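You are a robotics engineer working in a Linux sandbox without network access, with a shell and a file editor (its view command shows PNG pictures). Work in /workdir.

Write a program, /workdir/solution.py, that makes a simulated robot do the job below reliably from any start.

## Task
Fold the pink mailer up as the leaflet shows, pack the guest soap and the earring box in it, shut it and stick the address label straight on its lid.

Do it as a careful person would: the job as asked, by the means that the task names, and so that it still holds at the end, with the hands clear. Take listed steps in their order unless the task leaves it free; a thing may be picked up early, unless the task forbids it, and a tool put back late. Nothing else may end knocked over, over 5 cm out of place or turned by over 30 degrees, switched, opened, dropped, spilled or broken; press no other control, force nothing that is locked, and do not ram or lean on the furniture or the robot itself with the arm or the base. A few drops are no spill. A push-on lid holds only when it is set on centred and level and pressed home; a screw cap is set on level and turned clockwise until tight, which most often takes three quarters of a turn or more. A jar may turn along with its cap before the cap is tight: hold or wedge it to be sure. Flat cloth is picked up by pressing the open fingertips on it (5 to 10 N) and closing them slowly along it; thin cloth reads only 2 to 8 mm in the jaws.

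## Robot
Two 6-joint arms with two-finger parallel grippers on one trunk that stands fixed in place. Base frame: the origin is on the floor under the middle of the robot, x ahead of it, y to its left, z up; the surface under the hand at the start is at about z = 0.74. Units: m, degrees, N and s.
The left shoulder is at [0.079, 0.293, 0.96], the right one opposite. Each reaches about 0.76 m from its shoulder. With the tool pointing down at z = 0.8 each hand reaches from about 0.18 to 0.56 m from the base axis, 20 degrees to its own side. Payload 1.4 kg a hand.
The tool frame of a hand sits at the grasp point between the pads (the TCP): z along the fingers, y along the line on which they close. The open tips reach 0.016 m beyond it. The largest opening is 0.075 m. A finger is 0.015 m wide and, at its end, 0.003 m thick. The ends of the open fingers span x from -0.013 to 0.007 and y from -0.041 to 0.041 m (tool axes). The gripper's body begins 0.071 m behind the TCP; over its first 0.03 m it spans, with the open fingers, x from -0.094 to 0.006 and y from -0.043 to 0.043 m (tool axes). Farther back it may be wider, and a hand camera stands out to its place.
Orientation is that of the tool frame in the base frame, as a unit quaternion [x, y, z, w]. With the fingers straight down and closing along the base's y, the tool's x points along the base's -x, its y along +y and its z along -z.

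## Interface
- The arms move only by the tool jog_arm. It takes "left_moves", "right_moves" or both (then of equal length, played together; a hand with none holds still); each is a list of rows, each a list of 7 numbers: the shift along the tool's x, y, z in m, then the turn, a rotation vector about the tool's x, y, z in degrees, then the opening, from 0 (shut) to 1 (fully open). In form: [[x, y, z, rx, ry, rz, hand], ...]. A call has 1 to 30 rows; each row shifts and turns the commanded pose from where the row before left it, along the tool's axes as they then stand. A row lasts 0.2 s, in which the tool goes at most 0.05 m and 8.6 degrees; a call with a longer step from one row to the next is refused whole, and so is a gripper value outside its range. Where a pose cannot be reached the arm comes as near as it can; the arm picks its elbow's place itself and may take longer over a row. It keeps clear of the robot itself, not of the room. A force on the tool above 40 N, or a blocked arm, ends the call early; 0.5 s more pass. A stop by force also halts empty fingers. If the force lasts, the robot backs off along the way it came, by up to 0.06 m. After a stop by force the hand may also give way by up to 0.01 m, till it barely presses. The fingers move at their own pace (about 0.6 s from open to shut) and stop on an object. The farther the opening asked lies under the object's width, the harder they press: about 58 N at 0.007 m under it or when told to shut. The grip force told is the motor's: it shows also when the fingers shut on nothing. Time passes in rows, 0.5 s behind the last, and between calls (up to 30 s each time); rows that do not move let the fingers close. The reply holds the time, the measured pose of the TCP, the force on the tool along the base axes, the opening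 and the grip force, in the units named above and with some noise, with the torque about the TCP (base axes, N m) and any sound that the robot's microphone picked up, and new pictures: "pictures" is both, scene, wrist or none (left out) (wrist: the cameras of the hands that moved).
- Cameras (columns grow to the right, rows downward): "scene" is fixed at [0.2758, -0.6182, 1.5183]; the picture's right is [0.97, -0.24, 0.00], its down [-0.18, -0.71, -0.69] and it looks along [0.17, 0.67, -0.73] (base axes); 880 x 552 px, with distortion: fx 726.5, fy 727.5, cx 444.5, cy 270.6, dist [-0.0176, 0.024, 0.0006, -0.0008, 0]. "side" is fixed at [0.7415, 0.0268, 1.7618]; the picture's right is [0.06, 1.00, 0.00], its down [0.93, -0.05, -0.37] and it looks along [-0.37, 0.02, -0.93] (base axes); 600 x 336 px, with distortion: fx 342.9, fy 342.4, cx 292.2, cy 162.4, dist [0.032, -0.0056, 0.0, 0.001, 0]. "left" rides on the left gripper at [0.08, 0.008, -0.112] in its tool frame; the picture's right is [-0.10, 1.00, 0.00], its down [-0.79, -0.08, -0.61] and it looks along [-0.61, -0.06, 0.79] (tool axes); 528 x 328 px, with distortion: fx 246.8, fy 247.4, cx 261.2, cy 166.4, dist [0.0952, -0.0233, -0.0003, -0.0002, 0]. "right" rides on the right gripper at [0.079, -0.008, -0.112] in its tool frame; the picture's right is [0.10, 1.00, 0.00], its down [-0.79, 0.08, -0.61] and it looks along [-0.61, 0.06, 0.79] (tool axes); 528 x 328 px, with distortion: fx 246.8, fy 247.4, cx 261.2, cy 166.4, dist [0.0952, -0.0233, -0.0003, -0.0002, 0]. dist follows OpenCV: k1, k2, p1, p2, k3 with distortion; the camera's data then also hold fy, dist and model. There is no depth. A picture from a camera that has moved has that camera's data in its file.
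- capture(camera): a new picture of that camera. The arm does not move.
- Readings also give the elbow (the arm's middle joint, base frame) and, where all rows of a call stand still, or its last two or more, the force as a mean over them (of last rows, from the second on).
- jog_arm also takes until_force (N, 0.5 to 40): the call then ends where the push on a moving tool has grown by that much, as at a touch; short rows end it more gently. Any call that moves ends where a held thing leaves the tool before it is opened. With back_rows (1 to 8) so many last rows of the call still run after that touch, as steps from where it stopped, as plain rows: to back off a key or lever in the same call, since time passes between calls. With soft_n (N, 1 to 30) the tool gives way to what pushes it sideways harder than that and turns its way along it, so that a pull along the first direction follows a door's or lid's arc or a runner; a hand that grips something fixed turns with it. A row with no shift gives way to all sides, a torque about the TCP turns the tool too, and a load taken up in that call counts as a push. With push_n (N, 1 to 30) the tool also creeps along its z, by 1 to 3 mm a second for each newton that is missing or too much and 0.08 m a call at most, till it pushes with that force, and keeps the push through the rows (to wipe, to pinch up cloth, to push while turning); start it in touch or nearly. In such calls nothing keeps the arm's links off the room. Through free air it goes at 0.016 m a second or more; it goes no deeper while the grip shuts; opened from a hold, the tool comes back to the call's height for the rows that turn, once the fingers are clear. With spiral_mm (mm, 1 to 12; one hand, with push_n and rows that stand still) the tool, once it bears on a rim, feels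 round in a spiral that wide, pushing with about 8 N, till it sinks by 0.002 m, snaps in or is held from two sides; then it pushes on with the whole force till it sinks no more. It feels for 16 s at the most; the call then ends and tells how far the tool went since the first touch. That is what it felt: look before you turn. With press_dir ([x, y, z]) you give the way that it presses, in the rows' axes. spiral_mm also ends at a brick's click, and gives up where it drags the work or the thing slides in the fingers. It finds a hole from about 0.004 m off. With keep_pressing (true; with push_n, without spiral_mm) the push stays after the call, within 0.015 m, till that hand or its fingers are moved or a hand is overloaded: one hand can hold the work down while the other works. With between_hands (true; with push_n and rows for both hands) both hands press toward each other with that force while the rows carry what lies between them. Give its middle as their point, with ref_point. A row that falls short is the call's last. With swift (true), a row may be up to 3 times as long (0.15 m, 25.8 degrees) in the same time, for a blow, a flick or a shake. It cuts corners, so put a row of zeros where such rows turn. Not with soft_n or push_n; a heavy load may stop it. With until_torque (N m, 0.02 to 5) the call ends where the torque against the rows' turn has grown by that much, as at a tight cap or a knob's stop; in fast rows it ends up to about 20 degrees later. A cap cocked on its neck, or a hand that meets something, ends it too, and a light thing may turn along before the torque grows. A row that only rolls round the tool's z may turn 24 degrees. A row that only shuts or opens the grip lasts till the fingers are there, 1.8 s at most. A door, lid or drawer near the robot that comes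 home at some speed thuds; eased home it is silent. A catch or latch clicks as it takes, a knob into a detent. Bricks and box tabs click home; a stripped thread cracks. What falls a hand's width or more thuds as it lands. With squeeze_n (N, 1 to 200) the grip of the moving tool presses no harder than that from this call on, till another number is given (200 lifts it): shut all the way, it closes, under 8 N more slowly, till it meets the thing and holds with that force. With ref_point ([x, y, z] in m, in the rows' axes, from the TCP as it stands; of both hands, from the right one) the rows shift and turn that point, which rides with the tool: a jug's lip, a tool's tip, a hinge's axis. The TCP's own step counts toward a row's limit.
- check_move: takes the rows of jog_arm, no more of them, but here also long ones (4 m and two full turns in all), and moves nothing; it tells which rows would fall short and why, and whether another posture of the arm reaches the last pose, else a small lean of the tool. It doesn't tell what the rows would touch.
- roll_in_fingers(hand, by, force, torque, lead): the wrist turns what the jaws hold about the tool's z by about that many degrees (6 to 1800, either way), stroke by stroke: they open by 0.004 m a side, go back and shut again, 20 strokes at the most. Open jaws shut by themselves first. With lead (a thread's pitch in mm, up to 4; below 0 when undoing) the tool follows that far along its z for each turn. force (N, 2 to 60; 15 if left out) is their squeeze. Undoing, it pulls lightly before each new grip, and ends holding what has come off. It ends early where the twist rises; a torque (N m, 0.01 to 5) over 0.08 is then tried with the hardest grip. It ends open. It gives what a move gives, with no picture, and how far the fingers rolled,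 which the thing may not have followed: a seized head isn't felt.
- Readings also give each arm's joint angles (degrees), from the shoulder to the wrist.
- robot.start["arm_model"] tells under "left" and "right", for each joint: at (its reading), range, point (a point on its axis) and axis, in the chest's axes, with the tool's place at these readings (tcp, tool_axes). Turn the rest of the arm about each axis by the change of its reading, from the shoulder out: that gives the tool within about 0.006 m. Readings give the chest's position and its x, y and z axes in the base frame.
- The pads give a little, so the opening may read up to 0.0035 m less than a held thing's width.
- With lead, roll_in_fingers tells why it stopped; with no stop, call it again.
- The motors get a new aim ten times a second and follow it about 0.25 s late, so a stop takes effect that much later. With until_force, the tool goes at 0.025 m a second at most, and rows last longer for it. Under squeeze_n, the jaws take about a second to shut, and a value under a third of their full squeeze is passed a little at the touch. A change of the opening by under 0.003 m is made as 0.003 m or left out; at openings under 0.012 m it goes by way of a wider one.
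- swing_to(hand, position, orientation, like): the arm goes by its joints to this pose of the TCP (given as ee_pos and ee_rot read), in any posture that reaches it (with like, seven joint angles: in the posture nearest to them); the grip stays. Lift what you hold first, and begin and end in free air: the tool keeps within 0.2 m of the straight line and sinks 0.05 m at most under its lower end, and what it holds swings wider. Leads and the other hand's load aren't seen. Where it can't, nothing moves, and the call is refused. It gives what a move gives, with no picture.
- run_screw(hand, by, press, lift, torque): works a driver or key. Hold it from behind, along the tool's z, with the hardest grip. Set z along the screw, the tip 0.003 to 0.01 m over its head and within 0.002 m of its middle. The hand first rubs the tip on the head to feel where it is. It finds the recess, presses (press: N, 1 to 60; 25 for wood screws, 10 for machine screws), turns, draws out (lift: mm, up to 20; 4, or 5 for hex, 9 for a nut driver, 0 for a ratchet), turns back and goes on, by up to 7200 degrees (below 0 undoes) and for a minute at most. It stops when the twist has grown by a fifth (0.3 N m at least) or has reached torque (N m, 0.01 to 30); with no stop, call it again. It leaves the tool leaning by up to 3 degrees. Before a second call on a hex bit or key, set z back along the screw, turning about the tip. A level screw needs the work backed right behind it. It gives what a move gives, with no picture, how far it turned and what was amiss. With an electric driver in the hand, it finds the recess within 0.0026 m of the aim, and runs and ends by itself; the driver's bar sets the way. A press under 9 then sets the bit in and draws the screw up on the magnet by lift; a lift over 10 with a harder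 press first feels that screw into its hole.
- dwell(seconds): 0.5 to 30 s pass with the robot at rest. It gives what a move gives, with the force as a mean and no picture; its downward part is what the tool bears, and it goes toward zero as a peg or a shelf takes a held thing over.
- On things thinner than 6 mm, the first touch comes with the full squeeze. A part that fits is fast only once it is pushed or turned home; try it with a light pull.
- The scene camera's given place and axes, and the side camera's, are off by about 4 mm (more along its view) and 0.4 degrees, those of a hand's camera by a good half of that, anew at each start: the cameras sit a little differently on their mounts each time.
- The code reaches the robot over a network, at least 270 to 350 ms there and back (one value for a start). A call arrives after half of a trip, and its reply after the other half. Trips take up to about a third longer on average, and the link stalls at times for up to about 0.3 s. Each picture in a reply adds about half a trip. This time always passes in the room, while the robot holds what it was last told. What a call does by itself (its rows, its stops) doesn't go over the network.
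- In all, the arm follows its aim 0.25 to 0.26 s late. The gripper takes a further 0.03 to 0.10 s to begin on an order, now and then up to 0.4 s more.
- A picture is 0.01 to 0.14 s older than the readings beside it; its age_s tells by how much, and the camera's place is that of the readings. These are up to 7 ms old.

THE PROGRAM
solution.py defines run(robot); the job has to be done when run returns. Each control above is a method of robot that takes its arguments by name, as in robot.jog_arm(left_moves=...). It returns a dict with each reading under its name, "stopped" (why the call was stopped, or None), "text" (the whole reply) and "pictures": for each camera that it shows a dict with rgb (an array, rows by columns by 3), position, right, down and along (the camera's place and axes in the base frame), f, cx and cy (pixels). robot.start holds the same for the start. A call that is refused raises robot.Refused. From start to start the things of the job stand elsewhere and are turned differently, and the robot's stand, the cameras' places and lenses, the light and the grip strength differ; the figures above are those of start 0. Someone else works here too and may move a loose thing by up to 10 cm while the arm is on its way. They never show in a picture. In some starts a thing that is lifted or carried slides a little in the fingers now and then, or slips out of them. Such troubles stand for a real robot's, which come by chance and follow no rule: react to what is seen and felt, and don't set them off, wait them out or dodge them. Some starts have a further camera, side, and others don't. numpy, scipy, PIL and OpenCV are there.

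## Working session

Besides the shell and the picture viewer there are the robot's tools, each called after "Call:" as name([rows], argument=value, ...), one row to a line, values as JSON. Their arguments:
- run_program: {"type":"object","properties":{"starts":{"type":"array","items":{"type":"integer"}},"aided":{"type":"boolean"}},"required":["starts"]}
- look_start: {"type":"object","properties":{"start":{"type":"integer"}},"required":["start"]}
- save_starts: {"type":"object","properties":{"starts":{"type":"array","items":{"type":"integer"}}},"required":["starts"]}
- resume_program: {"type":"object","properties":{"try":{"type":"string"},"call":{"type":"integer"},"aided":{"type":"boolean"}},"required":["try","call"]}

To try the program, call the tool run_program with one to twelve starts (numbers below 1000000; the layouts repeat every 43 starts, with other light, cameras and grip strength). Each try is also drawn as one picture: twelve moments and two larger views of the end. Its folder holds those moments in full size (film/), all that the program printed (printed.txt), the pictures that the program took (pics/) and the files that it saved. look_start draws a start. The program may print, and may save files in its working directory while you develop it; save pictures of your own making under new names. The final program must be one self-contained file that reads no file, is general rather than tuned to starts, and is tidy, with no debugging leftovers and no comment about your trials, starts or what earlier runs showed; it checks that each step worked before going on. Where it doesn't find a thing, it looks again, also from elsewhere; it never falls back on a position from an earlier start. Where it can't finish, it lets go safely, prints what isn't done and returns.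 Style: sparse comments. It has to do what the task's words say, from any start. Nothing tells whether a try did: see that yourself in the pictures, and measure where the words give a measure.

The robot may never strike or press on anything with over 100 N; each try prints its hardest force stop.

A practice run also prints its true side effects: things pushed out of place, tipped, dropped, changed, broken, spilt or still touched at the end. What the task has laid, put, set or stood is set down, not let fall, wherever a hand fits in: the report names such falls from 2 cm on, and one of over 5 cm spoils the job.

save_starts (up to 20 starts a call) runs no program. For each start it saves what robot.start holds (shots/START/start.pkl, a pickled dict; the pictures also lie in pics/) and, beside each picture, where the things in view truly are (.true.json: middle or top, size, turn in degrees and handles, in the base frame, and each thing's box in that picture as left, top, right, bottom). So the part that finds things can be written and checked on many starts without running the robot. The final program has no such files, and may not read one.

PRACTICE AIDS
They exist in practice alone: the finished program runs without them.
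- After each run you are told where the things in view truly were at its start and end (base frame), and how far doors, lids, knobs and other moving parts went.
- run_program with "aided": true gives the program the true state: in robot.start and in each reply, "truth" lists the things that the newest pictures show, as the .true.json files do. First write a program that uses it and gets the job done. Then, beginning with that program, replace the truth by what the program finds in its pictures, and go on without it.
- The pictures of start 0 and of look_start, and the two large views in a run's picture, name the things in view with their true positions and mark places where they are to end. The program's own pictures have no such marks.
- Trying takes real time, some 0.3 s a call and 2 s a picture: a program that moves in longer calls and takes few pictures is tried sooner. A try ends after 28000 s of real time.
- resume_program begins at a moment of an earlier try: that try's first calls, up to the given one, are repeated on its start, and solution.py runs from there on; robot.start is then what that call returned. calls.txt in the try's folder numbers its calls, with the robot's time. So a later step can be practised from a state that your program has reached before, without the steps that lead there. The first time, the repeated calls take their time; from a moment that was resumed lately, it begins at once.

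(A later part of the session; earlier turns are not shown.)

```bash
cd /workdir && ls runs | tail -15 && wc -l dev/*.py
```

```text
060_start199
060_start200
061_start201
061_start202
061_start203
061_start204
061_start205
061_start206
061_start207
061_start208
061_start209
061_start210
061_start211
061_start212
zz
     10 dev/boot.py
      6 dev/build.py
     24 dev/common.py
    945 dev/core.py
    623 dev/core_ctx11.py
    628 dev/core_ctx14.py
    661 dev/core_ctx16.py
    702 dev/core_ctx17a.py
    917 dev/core_ctx18a.py
    921 dev/core_ctx19a.py
    921 dev/core_ctx21a.py
    932 dev/core_ctx22a.py
      5 dev/dry.py
     22 dev/events.py
     17 dev/evload.py
     18 dev/evs2.py
     29 dev/evt.py
     28 dev/evt2.py
     15 dev/evt3.py
     96 dev/exp.py
   2347 dev/final.py
    113 dev/first.py
    118 dev/first_ctx14.py
     94 dev/first_ctx16.py
     29 dev/fric.py
     26 dev/geom.py
    136 dev/harness.py
   1412 dev/job.py
    564 dev/job_ctx10.py
    584 dev/job_ctx11.py
    600 dev/job_ctx12.py
    649 dev/job_ctx14.py
    903 dev/job_ctx15.py
    972 dev/job_ctx16.py
    967 dev/job_ctx17a.py
   1210 dev/job_ctx18a.py
   1229 dev/job_ctx19a.py
   1302 dev/job_ctx21a.py
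   1337 dev/job_ctx22a.py
   1400 dev/job_ctx23a.py
    392 dev/job_ctx9.py
    155 dev/job_old.py
     24 dev/kfit.py
     24 dev/kin.py
     60 dev/lab_exp.py
     74 dev/lib.py
     18 dev/local.py
     59 dev/outl.py
      8 dev/pics.py
     16 dev/replay.py
     30 dev/scan.py
     20 dev/sheet.py
     20 dev/show.py
    148 dev/sim.py
      4 dev/sol_hybrid.py
     22 dev/stiff.py
     15 dev/summ.py
     37 dev/synth.py
     26 dev/t_fing.py
     15 dev/t_fing2.py
    156 dev/track_old.py
     35 dev/wfit.py
  24870 total
```

```bash
cd /workdir && sed -n 1,700p dev/job.py
```

```text
from core import *

FEEDER, LID = 75.0, 64.0
PACK_LEAN = 32
# Width between the jaws, length and height; and places in the mailer.
SIZES = {"guest soap": (45, 70, 18), "earring box": (50, 50, 18), "label": (90, 66, 0)}
PACKING = {"guest soap": (-33, 10, 0), "earring box": (31, 8, 0)}
LID_FLAPS = ("tuck", "left wing", "right wing")


def dotted(*corners):
    return panel_rim(list(corners), 15, 0)[:, 0]


# Places on the flat blank for the fingertips that slide it.
PADS = [vec(s * x, y, CARD) for s in (-1, 1) for x, y in ((190, 0), (113, -78), (108, 165), (50, -82), (45, 238), (113, 78))]
LABEL_PLACE = pose(20 * X)
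BOX_RIM = dotted(*rectangle(95, 53))
LEAFLET = [(-190, -25, 0), (190, -25, 0), (190, 110, 300), (-190, 110, 300)]

# For each part of the work: where the blank or a low part of a hand comes, the least x that leaves
# the hands room before the robot's base, and the mailer's turn.
CREASING = np.r_[OUTLINE[::3, 0], dotted((135, -120), (280, -110), (297, -20), (285, 40), (205, 115), (135, 128))], 345, 0
ROLLING = dotted((135, -160), (262, -160), (262, -15), (245, 25), (222, 54), (135, 54)), 390, 0
CLOSING = dotted((93, -52), (240, 30), (235, 70), (200, 88), (93, 88)), 395, -5


class Stroke:
    """Rows for one hand, laid out in the mailer's frame as the path of one fingertip."""

    def __init__(self, rig, hand, R, side=(0, 0, 0), gap=0.0, frame=None):
        self.rig, self.hand, self.frame = rig, hand, frame
        self.finger = np.sign(np.round(R[:, 1] @ side, 3))
        self.p, self.R, self.gap, self.force = None, R, gap, np.zeros(3)
        self.path, self.gaps, self.forces = [], [], []
        self.floor, self.moment = rig.floor[hand], np.zeros(3)

    @property
    def M(self):
        return self.rig.M if self.frame is None else self.frame

    def tip(self, R, gap):
        return vec(np.clip(-1 - 30 * R[2, 0], -5, 4.5), self.finger * gap / 2, 16)

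    def pose(self, p, R, gap):
        return placed(self.M, p + self.floor * Z, R, self.tip(R, gap))

    def add(self, rows):
        self.path += rows
        self.gaps += [self.gap] * len(rows)
        self.forces += [self.force] * len(rows)
        return self

    def arrive(self, p, height=90, step=25.0):
        gap, self.gap, self.p = self.gap, self.rig.gap[self.hand], np.asarray(p, float)
        self.add(self.rig.rise(self.hand, TABLE + height, step))
        self.gap = gap
        start = self.path[-1] if self.path else None
        return self.add(self.rig.cross(self.hand, self.pose(p, self.R, gap), TABLE + height, step, start))

    def to(self, p=None, R=None, gap=None, force=(0, 0, 0), step=12.0, rows=1, moment=(0, 0, 0)):
        p = self.p if p is None else np.asarray(p, float)
        R, gap = self.R if R is None else R, self.gap if gap is None else gap
        p0, R0, gap0, force0, moment0, turn = self.p, self.R, self.gap, self.force, self.moment, rotvec(R @ self.R.T)
        sizes = np.linalg.norm(p - p0) / step, np.linalg.norm(turn) / 7, abs(gap - gap0) / 20, rows
        arm, near = self.rig.arms[self.hand], self.rig.joints(self.hand)
        bend = arm.joints_near(self.pose(p, R, gap), near, TIP) - arm.joints_near(self.pose(p0, R0, gap0), near, TIP)
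        count = int(np.ceil(max(*sizes, abs(bend[:4]).max() / max(4, step / 3)) - 1e-6))
        for s in np.arange(1, count + 1) / count:
            self.p, self.R = p0 + s * (p - p0), rot(s * turn) @ R0
            self.gap, self.force = gap0 + s * (gap - gap0), force0 + s * (force - force0)
            self.moment, axes = moment0 + s * (moment - moment0), self.M[:3, :3]
            T = self.rig.command(self.hand, self.pose(self.p, self.R, self.gap),
                                 axes @ self.force, self.tip(self.R, self.gap), axes @ self.moment)
            self.add(self.rig.line(self.hand, [T], 45, 8.4, self.path[-1] if self.path else None))
        return self

    def reached(self):
        return at(inv(self.M) @ self.rig.tool(self.hand), self.tip(self.R, self.gap)) - self.floor * Z

    def touched(self, height):
        """Takes heights from here on from the surface that the fingertip presses on."""
        error = self.reached()[2] - height
        self.floor, self.p = self.floor + error, self.p - error * Z
        sunk = 0.19 * (-self.force[2] - 10)
        self.rig.floor[self.hand] = np.clip((self.rig.floor[self.hand] + self.floor + sunk) / 2, -6, 6)

    def stay(self):
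        """Goes on from where the fingertip now is."""
        self.p = self.reached() * (1, 1, 0) + self.p * Z

    def rebase(self, turned=False):
        self.R = self.M[:3, :3].T @ self.rig.tool(self.hand)[:3, :3] if turned else self.R
        self.p = self.reached()
        return self

    def by(self, d, **how):
        return self.to(self.p + d, **how)

    def wait(self, rows):
        return self.to(force=self.force, rows=rows, moment=self.moment)


class Crease:
    """A crease of the flat blank, and the upright plane in which its flap is folded."""

    def __init__(self, origin, inward, length):
        self.origin, self.inward, self.length = vec(*origin, 0), inward, length

    def point(self, u, z):
        return self.origin + u * self.inward + z * Z

    def along(self, angle):
        return Z * sin(angle) - self.inward * cos(angle)

    def arc(self, angle, radius):
        return self.origin + Z * CARD / 2 + radius * self.along(angle)

    def tilted(self, R, tilt):
        return rot(np.cross(self.inward, Z) * tilt) @ R


def upright(body, lean):
    return facing(leaning((body, lean)), body)


def label_tab(R):
    """Where on the label's free edge a hand with these axes pinches it: at the corner toward its own bulk."""
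    return vec(-32 * np.sign(R[0, 2] + 0.8 * R[0, 0]), -22, 0) + 3 * unit(R[:, 2] * (1, 1, 0))


def label_way(R, height):
    """The fingertips at the label's edge, drawn back from it, and lifted clear."""
    p, back = label_tab(R) + (height - 10 * R[2, 2]) * Z, -unit(R[:, 2] * (1, 1, 0))
    return p, p + 32 * back, p + 45 * back + 40 * Z, p + 45 * Z


def peeling(R, p, roll):
    """The fingertips' place and axes after they have rolled the label's pinched corner up."""
    side = np.sign(p[0])
    T = about(vec(15 * side, 0, FEEDER), -side * roll * Y)
    return at(T, p), T[:3, :3] @ R


def side_creases(*hands):
    return [f"{hand} {name}" for hand in hands for name in ("wall", "top", "inner")]


def turned_like(P, like, name):
    """Of a block's poses that look the same, the one nearest to like."""
    turn = wrap(yaw_of(P) - yaw_of(like), 90 if SIZES[name][0] == SIZES[name][1] else 180)
    return flat_pose(*P[:2, 3], yaw_of(like) + turn)


def on_lid(lid, x, y=196):
    return at(panel_poses({"back": 90, "lid": lid})["lid"], (x, y, 0))


class Job(Rig):
    def __init__(self, robot):
        super().__init__(robot)
        self.angles = dict.fromkeys(NAMES, 0.0)
        self.loose, self.locked, self.pinched, self.things = set(), set(), set(), {}
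        self.M = self.work = self.feeder = self.leaflet = self.edge = None
        self.pressed = self.laid = False
        self.label_axes, self.grip_height, self.attempt, self.lost, self.doubts = None, 6, 0, 0, []

    def note(self, trouble):
        print(f"trying again: {trouble}")
        return trouble

    def find_blank(self):
        view = self.view("scene")
        grid = table_grid((430, 0), 400, 8, CARD)
        _, M = match_blank(view, grid, range(0, 360, 6))
        T, _, _ = view.fit(inv(view.T) @ M, OUTLINE, (12, 7, 4, 3), [30] * 3 + [2] * 3)
        M = view.T @ T
        ray = M[:3, 3] - view.T[:3, 3]
        self.M = flat_pose(*(M[:3, 3] + ray * (TABLE - M[2, 3]) / ray[2] / 2)[:2], yaw_of(M))
        self.balance("scene", self.M)

    def sight(self, calibration, hand, rough):
        """Adds a hand's picture of the flat blank and of its own fingers to the calibration."""
        view = self.view(hand)
        given = view.T
        calibration.add_fingers(hand, view, self.reading(hand))
        view.T, M = self.camera(hand, view), self.M
        if rough:
            grid = table_grid(M[:2, 3], 330, 5, CARD)
            _, M = match_blank(view, grid, yaw_of(M) + np.arange(-12, 13, 3))
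        reaches = (22, 14, 8, 5, 3, 3) if rough else (12, 7, 4, 3)
        T, info, good = view.fit(inv(view.T) @ M, OUTLINE, reaches, [25] * 3 + [5] * 3)
        if good.sum() > 40:
            calibration.add(hand, self.joints(hand), given, T, info)
        return good.sum() > 40

    def calibrate(self):
        """Returns whether both hands saw the blank well, and in one place."""
        calibration, seen = Calibration(self.arms), dict.fromkeys(HANDS, 0)
        calibration.new_place(self.M, (7, 7, 0.6))
        centre = flat_pose(np.clip(self.M[0, 3], 380, 500), np.clip(self.M[1, 3], -70, 70), -90)
        for k, (p, lean, body) in enumerate((
                ((170, -40, 170), [], (-0.8, 0.6)),
                ((175, 40, 110), [(-X, 15)], (-1, -0.4)),
                ((120, -110, 110), [(-X, 30)], (0, 1)),
                ((175, -20, 100), [(Y, 30)], (-1, 0.1)))):
            paths = {}
            for h, s in SIDE.items():
                flip = vec(s, 1, 1)
                R = facing(leaning(*lean) * flip, vec(*body, 0) * flip)
                paths[h] = self.cross(h, self.eased(h, placed(centre, p * flip, R)), TABLE + 100)
            self.play(paths, dict.fromkeys(HANDS, OPEN), rest=1, pictures="wrist")
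            for h in HANDS:
                seen[h] += self.sight(calibration, h, rough=not seen[h])
            self.M = calibration.solve()
            for h in HANDS:
                if seen[h] and h not in self.tints:
                    self.balance(h, self.M)
        return min(seen.values()) > 2 and np.mean(calibration.misfit) < 40

    def track(self, sights, unsure, starts=()):
        tracker = Tracker(sights, self.M, self.angles, self.loose)
        if starts:
            tracker.search(starts)
        return tracker.follow(unsure), tracker

    def locate(self, *unsure, free=False):
        """Brings the mailer's place and angles up to date. The creases named may stand at any angle."""
        self.loose |= set(unsure)
        sights = lambda: [Sight(self.look(hand), (1, 0.3) if free else (2, 0.8)) for hand in HANDS]
        fits = [self.track(sights(), unsure)]
        best = lambda: max(fits, key=lambda fit: fit[0])
        if best()[0] < 0.58:
            self.reply = self.robot.dwell(seconds=3)
            fits += [self.track(sights(), unsure, starts) for starts in ((), [self.M])]
        if best()[0] < 0.58 and free:
            starts = [self.M @ pose(R=rot(Z * turn)) for turn in (0, 45, -45, 110, -110, 180)]
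            fits += [self.track(sights(), NAMES), self.track(sights() + [Sight(self.look("scene"), (5, 0.5))], unsure, starts)]
        share, tracker = best()
        self.lost = 0 if share > (0.35 if free else 0.48) else self.lost + 1
        if not self.lost:
            self.M, self.angles = tracker.M, dict(zip(NAMES, tracker.angles))
            self.loose |= {name for name, leeway in zip(NAMES, tracker.leeway) if leeway > 2}
        elif free or self.lost > 1:
            raise Trouble("the mailer is not to be seen")
        return share

    def watch(self, *strokes, unsure=(), **options):
        self.run(*strokes, pictures="wrist", **options)
        self.locate(*unsure)

    def rock(self, up):
        """Expects the base to rock up on the back crease, as when the back wall is pinned, or to lie flat."""
        bend = self.angles["base"] + self.angles["back"]
        self.angles.update(base=bend * up, back=bend * (not up))

    def run(self, *strokes, **options):
        paths = {s.hand: s.path for s in strokes}
        gaps = {s.hand: [self.gap[s.hand]] + s.gaps for s in strokes}
        for s in strokes:
            s.path, s.gaps, s.forces = [], [], []
        self.play(paths, gaps, **options)

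    def pin(self, hand, p, force=9, height=100, lean=25, tilt=8, heading=0, above=14, down=True):
        """Shut fingers, leaning away from the other hand, that press on the card."""
        inward = -SIDE[hand] * X
        R = facing(leaning((inward, lean), (Y, tilt)), inward * cos(heading) + Y * sin(heading))
        p = vec(*p, CARD)[:3]
        high = pose(Z * above) @ placed(self.M, p, R)
        R = self.M[:3, :3].T @ self.eased(hand, high)[:3, :3]
        stroke = Stroke(self, hand, R).arrive(p + (above - CARD) * Z, height)
        return stroke.to(p, step=6).to(force=-Z * force, rows=2) if down else stroke

    def aside(self, hand):
        """Takes a hand, with shut fingers, to where it is out of the way and sees the whole mailer."""
        s = SIDE[hand]
        if self.angles["back"] > 60:
            p, R = (s * 185, -72, 195), upright(-s * X, 30)
        else:
            p, R = (s * 205, -40, 165), upright(vec(-s * cos(25), sin(25), 0), 22)
        for share in (0, 0.35, 0.7, 1):
            square = flat_pose(*(self.M[:2, 3] + share * (vec(400, 0) - self.M[:2, 3])), -90)
            try:
                axes = square[:3, :3].T @ self.eased(hand, placed(square, p, R))[:3, :3]
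                stroke = Stroke(self, hand, axes, gap=self.gap[hand], frame=square).arrive(p, 120)
                break
            except Unreachable:
                if share == 1:
                    raise
        stroke.gap = 0
        return stroke.wait(1 + int(self.gap[hand] / 40))

    def retreat(self):
        holding = {hand: self.width(hand) + 22 for hand in HANDS if self.gap[hand] < self.width(hand) - 1.5}
        if holding:
            self.play({}, holding, rest=2, squeeze_n=200)
        for tries_left in (2, 1, 0):
            try:
                self.run(*(self.aside(hand) for hand in HANDS), pictures="wrist", squeeze_n=200)
                break
            except Blocked:
                if not tries_left:
                    raise
        for hand in HANDS:
            drift = offset(inv(self.aim[hand]) @ self.reading(hand))
            if np.linalg.norm(drift[:3]) > 9 or np.linalg.norm(drift[3:]) > 3:
                self.aim[hand] = self.reading(hand)
                self.adrift.add(hand)
        self.settle()

    def give_up(self):
        for step in (self.retreat, lambda: self.play({h: self.rise(h, TABLE + 190) for h in HANDS})):
            try:
                return step()
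            except Exception as trouble:
                print(f"drawing the hands back: {trouble}")

    def clear(self, *unsure):
        self.retreat()
        self.locate(*unsure, *self.loose & {"base", "back"}, free=True)

    def stance(self, hand, crease, body, lean, *keys):
        """Tool axes for work on a crease: leaning along it no more than it takes to reach the keys (u, z, tilt)."""
        for lean in range(lean, 40, 3):
            R = upright(body, lean)
            if self.reaches(hand, *(placed(self.M, crease.point(u, z), crease.tilted(R, tilt)) for u, z, tilt in keys)):
                return R
        raise Unreachable("a flap is out of reach")

    def catch(self, hand, crease, R, pin, push=6):
< truncated lines 331-420 >
...   crease, R = Crease((s * 40, -51.5), Y, 60.5), upright(-s * X, 26)
        on_base = lambda: self.pin(OTHER[hand], (-s * 30, 21), 22, 50, lean=33, tilt=-4, heading=35, above=26)
        raised = self.angles["front"] > 25
        pin = on_base() if raised else self.pin(OTHER[hand], (-s * 25, 84), 12, lean=32, tilt=-4, heading=30, above=28)
        self.rock(not raised)
        self.watch(pin, self.aside(hand))
        pin.stay()
        _, y, z = at(self.in_panel("front"), (0, -112, 0))
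        stroke = self.scoop(hand, crease, R, y + 51.5, min(z, 60))
        self.run(stroke)
        if not raised:
            pin = on_base()
            self.rock(False)
            self.angles["front"] = 12
            self.watch(pin, unsure=["front"])
            pin.stay()
        self.carry(stroke, pin, crease, R, (
            (34, 16, 28, OPEN, 0, 4), (56, 14, 28, 65, 0, 5), (76, 14, 24, 50, 0, 6),
            (94, 13, 21, 38, 0, 6), (112, 13, 21, 30, 0, 6)))
        self.run(stroke, pin)
        self.chase(stroke, pin, 10)
        self.angles["front"] = 95
        self.locate("front")
        if self.angles["front"] < 70:
            raise Trouble("the front wall did not come up")
        pin.stay()
        self.carry(stroke, pin, crease, R, ((134, 10, 21, 25, 0, 7), (143, 10, 21, 25, 0, 11)))
        self.run(stroke.wait(1), pin.to(force=-19 * Z, rows=2))
        self.run(stroke.rebase().to(force=20 * crease.along(240), rows=3).wait(2))
        # A crease sets the more, the farther and the longer it is bent.
        _, y, z = stroke.reached()
        bend = 180 - np.degrees(np.arctan2(z - CARD, y + 51.5))
        self.reply = self.robot.dwell(seconds=float(np.interp(bend, (147, 151, 156, 162), (28, 16, 9, 4))))
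        ears = np.interp(bend, (147, 162), (-12, -44))
        self.angles.update({"front": 87, "left front ear": ears, "right front ear": ears})
        self.let_up(stroke, pin, crease, 135)

    def crease_side(self, hand):
        """Gets a finger under the end of a side flap while the base is rocked up, and bends the flap up."""
        s = SIDE[hand]
        self.rock(True)
        self.watch(self.pin(OTHER[hand], (-s * 30, 84), 14, 110, lean=18, tilt=-3, heading=10, above=30), self.aside(hand))
        base, flap = self.in_panel("base"), Crease((s * 93.3, -30), -s * X, 128)
        _, y, z = at(base, flap.origin)
        crease = Crease((s * 93.3, y), -s * X, 128)
        depth = self.intrusion(at(self.M, [(s * 295, y, 0) for y in (-30, 0, 30)])).max()
        lean, tilt = (10, 20) if depth > -16 else (3, 29)
        R = self.stance(hand, crease, rot(s * Z * 25 * (depth > 0 or self.attempt % 2)) @ Y, lean, (-130, 8, tilt))
        stroke = self.scoop(hand, crease, R, -128, z + 128 * sin(self.angles[hand + " wall"]), tilt)
        for angle, radius in ((2, 112), (14, 110), (28, 110), (42, 110), (55, 110), (67, 110), (78, 110)):
            stroke.to(at(base, flap.arc(angle, radius)), force=1.5 * flap.along(angle + 90), step=22)
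        self.run(stroke)
        self.angles[hand + " wall"] = 34
        self.run(stroke.to(at(base, flap.arc(56, 116)), step=25).to(at(base, flap.arc(46, 160)), step=22))

    def fold_front_ear(self, hand):
        s = SIDE[hand]
        if self.angles[OTHER[hand] + " front ear"] > 45:
            pin = self.pin(OTHER[hand], (-s * 48, 20), 17, lean=27, above=22)
        else:
            # The fingers' taper keeps the wall from leaning in, where its ear would catch on the side flap.
            pin = self.pin(OTHER[hand], (-s * 55, 12), 0, lean=32, tilt=0, above=30, down=False)
            pin.to((-s * 55, 12, 10), step=10).to((-s * 55, -34, 10)).to((-s * 55, -34, CARD)).to(force=-17 * Z, rows=2)
        self.rock(False)
        self.watch(pin, self.aside(hand))
        lean = max(0.0, 58 * cos(self.angles["front"]))
        key = lambda x, y, z, tilt, gap: ((s * x, y, z), rot(X * tilt) @ upright(-s * X, 28), gap)
        way = [key(120, -97 - lean, 17, 12, 0), key(128, -78, 16, 14, 0), key(134, -56, 16, 18, 0), key(130, -36, 17, 18, 0),
               key(118, -22, 22, 14, 42 + lean), key(97, -16, 26, 6, 42 + lean / 2), key(75, -22, 28, 0, 35),
               key(62, -34, 28, 0, 22)]
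        stroke = Stroke(self, hand, way[0][1], Y).arrive(way[0][0])
        for k in way[1:]:
            stroke.to(*k)
        self.run(stroke.to(*key(58, -48, 28, 0, 4)).wait(1))
        self.angles[hand + " front ear"] = 92
        for p, R, gap in way[:3:-1]:
            stroke.to(p, R, gap + 3, step=18)
        self.run(stroke.by(Z * 65, step=30))

    def take_back_ear(self, hand, angle, spot, lean):
        """Pinches a back ear at a spot (along the wall, off the wall) while the back wall stands at that angle."""
        p = at(panel_poses({"back": angle})["back"], (SIDE[hand] * 88.5, 51.5 + spot[0], spot[1]))
        while lean < 20 and not self.reaches(hand, *(placed(M, p + 40 * Z, upright(Y, lean)) for M in (self.M, self.work))):
            lean += 2
        stroke = Stroke(self, hand, upright(Y, lean), gap=36).arrive(p, 115)
        self.run(stroke.to(gap=0).wait(1), squeeze_n=200)
        return stroke, lean

    def astray(self, goal, shift, turn):
        d = inv(self.M) @ goal
        return np.linalg.norm(d[:2, 3]) > shift or abs(yaw_of(d)) > turn

    def haul(self, goal, *strokes):
        """Slides the mailer to the goal by what the strokes' fingers hold."""
        for _ in range(2):
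            if self.astray(goal, 10, 3):
                T = inv(self.M) @ goal
                for stroke in strokes:
                    stroke.to(at(T, stroke.p), T[:3, :3] @ stroke.R, force=-2 * Z, step=14).wait(1)
                self.M = goal
                self.watch(*strokes)
                for stroke in strokes:
                    stroke.rebase(True)

    def square(self):
        hand = "right" if self.angles["right back ear"] > 70 else "left"
        stroke, _ = self.take_back_ear(hand, self.angles["back"], (34, 31), 0)
        self.haul(self.work, stroke)
        self.run(stroke.to(gap=36).wait(1).by(vec(0, -10, 55), step=25))

    def turn_back(self, stroke, by, steps=10, force=3):
        T = about(vec(0, 51.5, CARD / 2), X * by / steps)
        for _ in range(steps):
            stroke.to(at(T, stroke.p), T[:3, :3] @ stroke.R, force=-force * Z)

    def trim_back(self, stroke):
        """Leaves the lid leaning back a little, so that its wings stay clear of the side flaps."""
        for _ in range(4):
            lack = 85.5 - self.angles["back"] - np.clip(self.angles["lid"], -2, 5)
            if abs(lack) < 1.3:
                return
            self.turn_back(stroke, np.clip(1.2 * lack, -8, 15), 2, 14)
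            self.angles["back"] += np.clip(lack, -6, 12)
            self.watch(stroke.wait(1))

    def raise_back(self, hand):
        """Turns the back wall up by its ears, hand over hand; this hand ends holding it down."""
        angle = self.angles["back"] * (self.angles["back"] > 28)
        first, lean = self.take_back_ear(OTHER[hand], angle, (34, 31), 0)
        if not angle:
            self.haul(self.work, first)
        turn = max(0, 56 - lean - angle)
        self.turn_back(first, turn)
        self.angles.update(base=0, back=angle + turn)
        self.watch(first, unsure=["back"])
        second, _ = self.take_back_ear(hand, self.angles["back"], (38, 27), 4)
        self.haul(self.place_for(*ROLLING), first.rebase(True), second)
        self.run(first.to(gap=36).wait(1).by(vec(0, -12, 50), step=25))
        self.turn_back(second, 91 - self.angles["back"])
        self.angles["back"] = 86
        self.watch(second.to(force=-14 * Z, rows=2), self.aside(OTHER[hand]), unsure=["back", "lid"])
        if self.angles["back"] < 84:
            self.turn_back(second, min(20, 93 - self.angles["back"]))
            self.angles["back"] = 86
        self.watch(second.to(force=-16 * Z, rows=2).wait(1))
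        return second

    def trim_front(self, hold):
        """Nudges the front wall upright, so that its ears leave room for the side walls' tops."""
        for force in (1.5, 3, 3, 5):
            stroke = Stroke(self, "left", rot(X * 24) @ upright(X, 25)).arrive((-40, -78, 46), 80)
            self.run(stroke.to((-40, -53, 46), force=force * Y, step=7).wait(2))
            self.watch(stroke.to((-40, -80, 52), step=10).by(vec(-40, 0, 50), step=25))
            if self.angles["front"] > 86:
                return
            if self.angles["front"] < 83 and self.angles["back"] > 76:
                # The fingers that hold the back wall may stand in a front ear's way.
                self.turn_back(hold.rebase(True), -8, 2, 14)
                self.angles["back"] -= 6
                self.watch(hold.wait(1))

    def roll_side(self, hand):
        """Scoops a side flap up and turns its inner wall over the ears, down into the box."""
        s = SIDE[hand]
        crease, R = Crease((s * 93.3, 18), -s * X, 61), upright(Y, 48)
        low, self.clicks = np.clip(self.angles[hand + " wall"] - 9, 4, 40), 0
        stroke = Stroke(self, hand, crease.tilted(R, 42), crease.inward).arrive(crease.arc(low, 146), 125)
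        self.run(stroke.to(crease.arc(low, 112)))
        for angle, radius, gap in ((25, 110, 0), (40, 110, 0), (54, 108, 10), (68, 103, 30), (82, 98, 50), (94, 95, 62)):
            if angle > low:
                stroke.to(crease.arc(angle, radius), gap=gap, step=16)
        self.run(stroke.to(crease.point(24, 92), gap=70).to(crease.point(40, 78), crease.tilted(R, 40), 70))
        for u, z, tilt, gap in ((50, 57, 24, 63), (49, 36, 10, 56), (40, 25, 2, 46), (29, 22, 0, 35)):
            stroke.to(crease.point(u, z), crease.tilted(R, tilt), gap)
        self.run(stroke, squeeze_n=200)
        self.angles.update(zip(side_creases(hand), (89, 84, 94)))
        self.watch(stroke.to(crease.point(21, 21) - 4 * Y, upright(Y, 44), 25, rows=2).wait(1), unsure=[hand + " wall"])
        if self.angles[hand + " wall"] < 72 and not self.clicks:
            raise Trouble("a side wall did not come up")
        stroke.p, stroke.finger = stroke.p + s * X * stroke.gap / 2, 0
        return stroke

    def side_bend(self, hand):
        return sum(self.angles[name] for name in side_creases(hand))

    def astride_side(self, hand):
        """Sets the fingers astride a side, rolling it first unless it already hangs in the box."""
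        if self.angles[hand + " wall"] < 60 or self.side_bend(hand) < 215:
            return self.roll_side(hand)
        s, self.clicks = SIDE[hand], 0
        stroke = Stroke(self, hand, upright(Y, 44), gap=62).arrive((s * 90, 0, 85), 125)
        self.run(stroke.to((s * 90, 14, 45)).to((s * 88, 14, 21), gap=25).wait(1))
        return stroke

    def shut_on_side(self, stroke, squeeze, force=4):
        stroke.gap = 0
        stroke.to(stroke.p * (0, 1, 1) + SIDE[stroke.hand] * 90 * X).wait(2)
        self.run(stroke.to(force=-force * Z, rows=2).wait(2), squeeze_n=squeeze)
        if self.width(stroke.hand) > 12 and not self.clicks:
            self.run(stroke.to(force=3 * Z, rows=2).wait(3).to(force=-force * Z, rows=2).wait(1), squeeze_n=200)
        return self.clicks

    def stroke_side(self, stroke, squeeze, roll):
        """Strokes down with a light pinch, which draws the inner wall along till its tab clicks home."""
        s = SIDE[stroke.hand]
        self.run(stroke.to(rows=2).wait(2), squeeze_n=squeeze)
        R = rot(-s * roll * Y) @ stroke.R
        for force in (1.1 * squeeze, 1.1 * squeeze + 5):
            stroke.by(-5 * Z, R=R, force=-force * Z, moment=-s * Y * 0.04 * squeeze * (roll > 0), rows=4)
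            self.run(stroke.wait(1))
        stroke.rebase(True).R = rot(s * roll * Y) @ stroke.R
        self.run(stroke.to(force=-10 * Z, rows=2).wait(2), squeeze_n=200)
        return self.clicks

    def lock_side(self, stroke, roll=0):
        """Pinches the two walls of a side together and strokes down, till the tab clicks into its slot."""
        pinch, squeeze = ((14, 4), 14) if roll else ((200, 10), 10)
        if self.shut_on_side(stroke, *pinch) or stroke.hand in self.locked or self.stroke_side(stroke, squeeze, roll):
            self.locked.add(stroke.hand)

    def relock_side(self, stroke, roll=0):
        if stroke.hand not in self.locked:
            self.clicks = 0
            stroke.to(rows=1).to(gap=21).wait(2).to((SIDE[stroke.hand] * 87, 14, 32 if roll else 21), upright(Y, 44), step=8)
            self.run(stroke.wait(1))
            self.lock_side(stroke, roll)

    def let_go(self, stroke, gap=30):
        stroke.to(rows=1).to(gap=gap).wait(1).by(vec(0, -16, 75), step=25)
        self.run(stroke.by(vec(SIDE[stroke.hand] * 30, -10, 45), step=25) if gap > 50 else stroke)

    def first_side(self):
        hold = self.raise_back("right")
        self.trim_back(hold.rebase(True))
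        self.trim_front(hold)
        self.trim_back(hold.rebase(True))
        stroke = self.roll_side("left")
        self.lock_side(stroke)
        for turn, roll in ((0, 0), (2, 7), (-5, 0), (4, 0)):
            if not self.locked:
                self.turn_back(hold, turn, 2, 16)
                self.run(hold.wait(1))
                self.relock_side(stroke, roll)
        self.let_go(hold)
        return stroke

    def build_walls(self):
        hand = max(HANDS, key=self.side_bend)
        if self.side_bend(hand) < 215 or self.angles["back"] < 78:
            first = self.first_side()
        else:
            first = self.astride_side(hand)
            self.lock_side(first)
            self.haul(self.place_for(*ROLLING), first.rebase(True))
        self.locate()
        second = self.astride_side(OTHER[first.hand])
        self.lock_side(second)
        for roll, stroke in itertools.product((0, 7, 0), (second, first)):
            self.relock_side(stroke, roll)
        self.locate()
        if len(self.locked) == 2:
            self.haul(self.place_for(*CLOSING), first.rebase(True), second.rebase(True))
        for stroke in sorted((first, second), key=lambda stroke: stroke.hand in self.locked):
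            self.let_go(stroke, 24 if stroke.hand in self.locked else 70)

    def in_panel(self, name):
        return panel_poses(self.angles)[name]

    def lid_axes(self, hand, lean):
        """Tool axes that close across the standing lid, with the fingers leaning in from the hand's side."""
        s = SIDE[hand]
        return self.in_panel("lid")[:3, :3] @ facing(vec(-s * sin(lean), -cos(lean), 0), vec(-s, 1, 0))

    def hold_lid(self, hand):
        """Pinches the standing lid from the side. Returns the stroke and its way out."""
        s, F, wing = SIDE[hand], self.in_panel("lid"), self.angles[hand + " wing"]
        if wing > 40:
            return self.fold_wing(hand, None)
        bulge = 45 * sin(max(wing, 0))
        way = [(at(F, (s * x, y, 1.5 + share * bulge / 2)), self.lid_axes(hand, lean), 44 + share * bulge)
               for x, y, lean, share in ((152, 200, 48, 1), (108, 168, 52, 1), (64, 154, 68, 0))]
```

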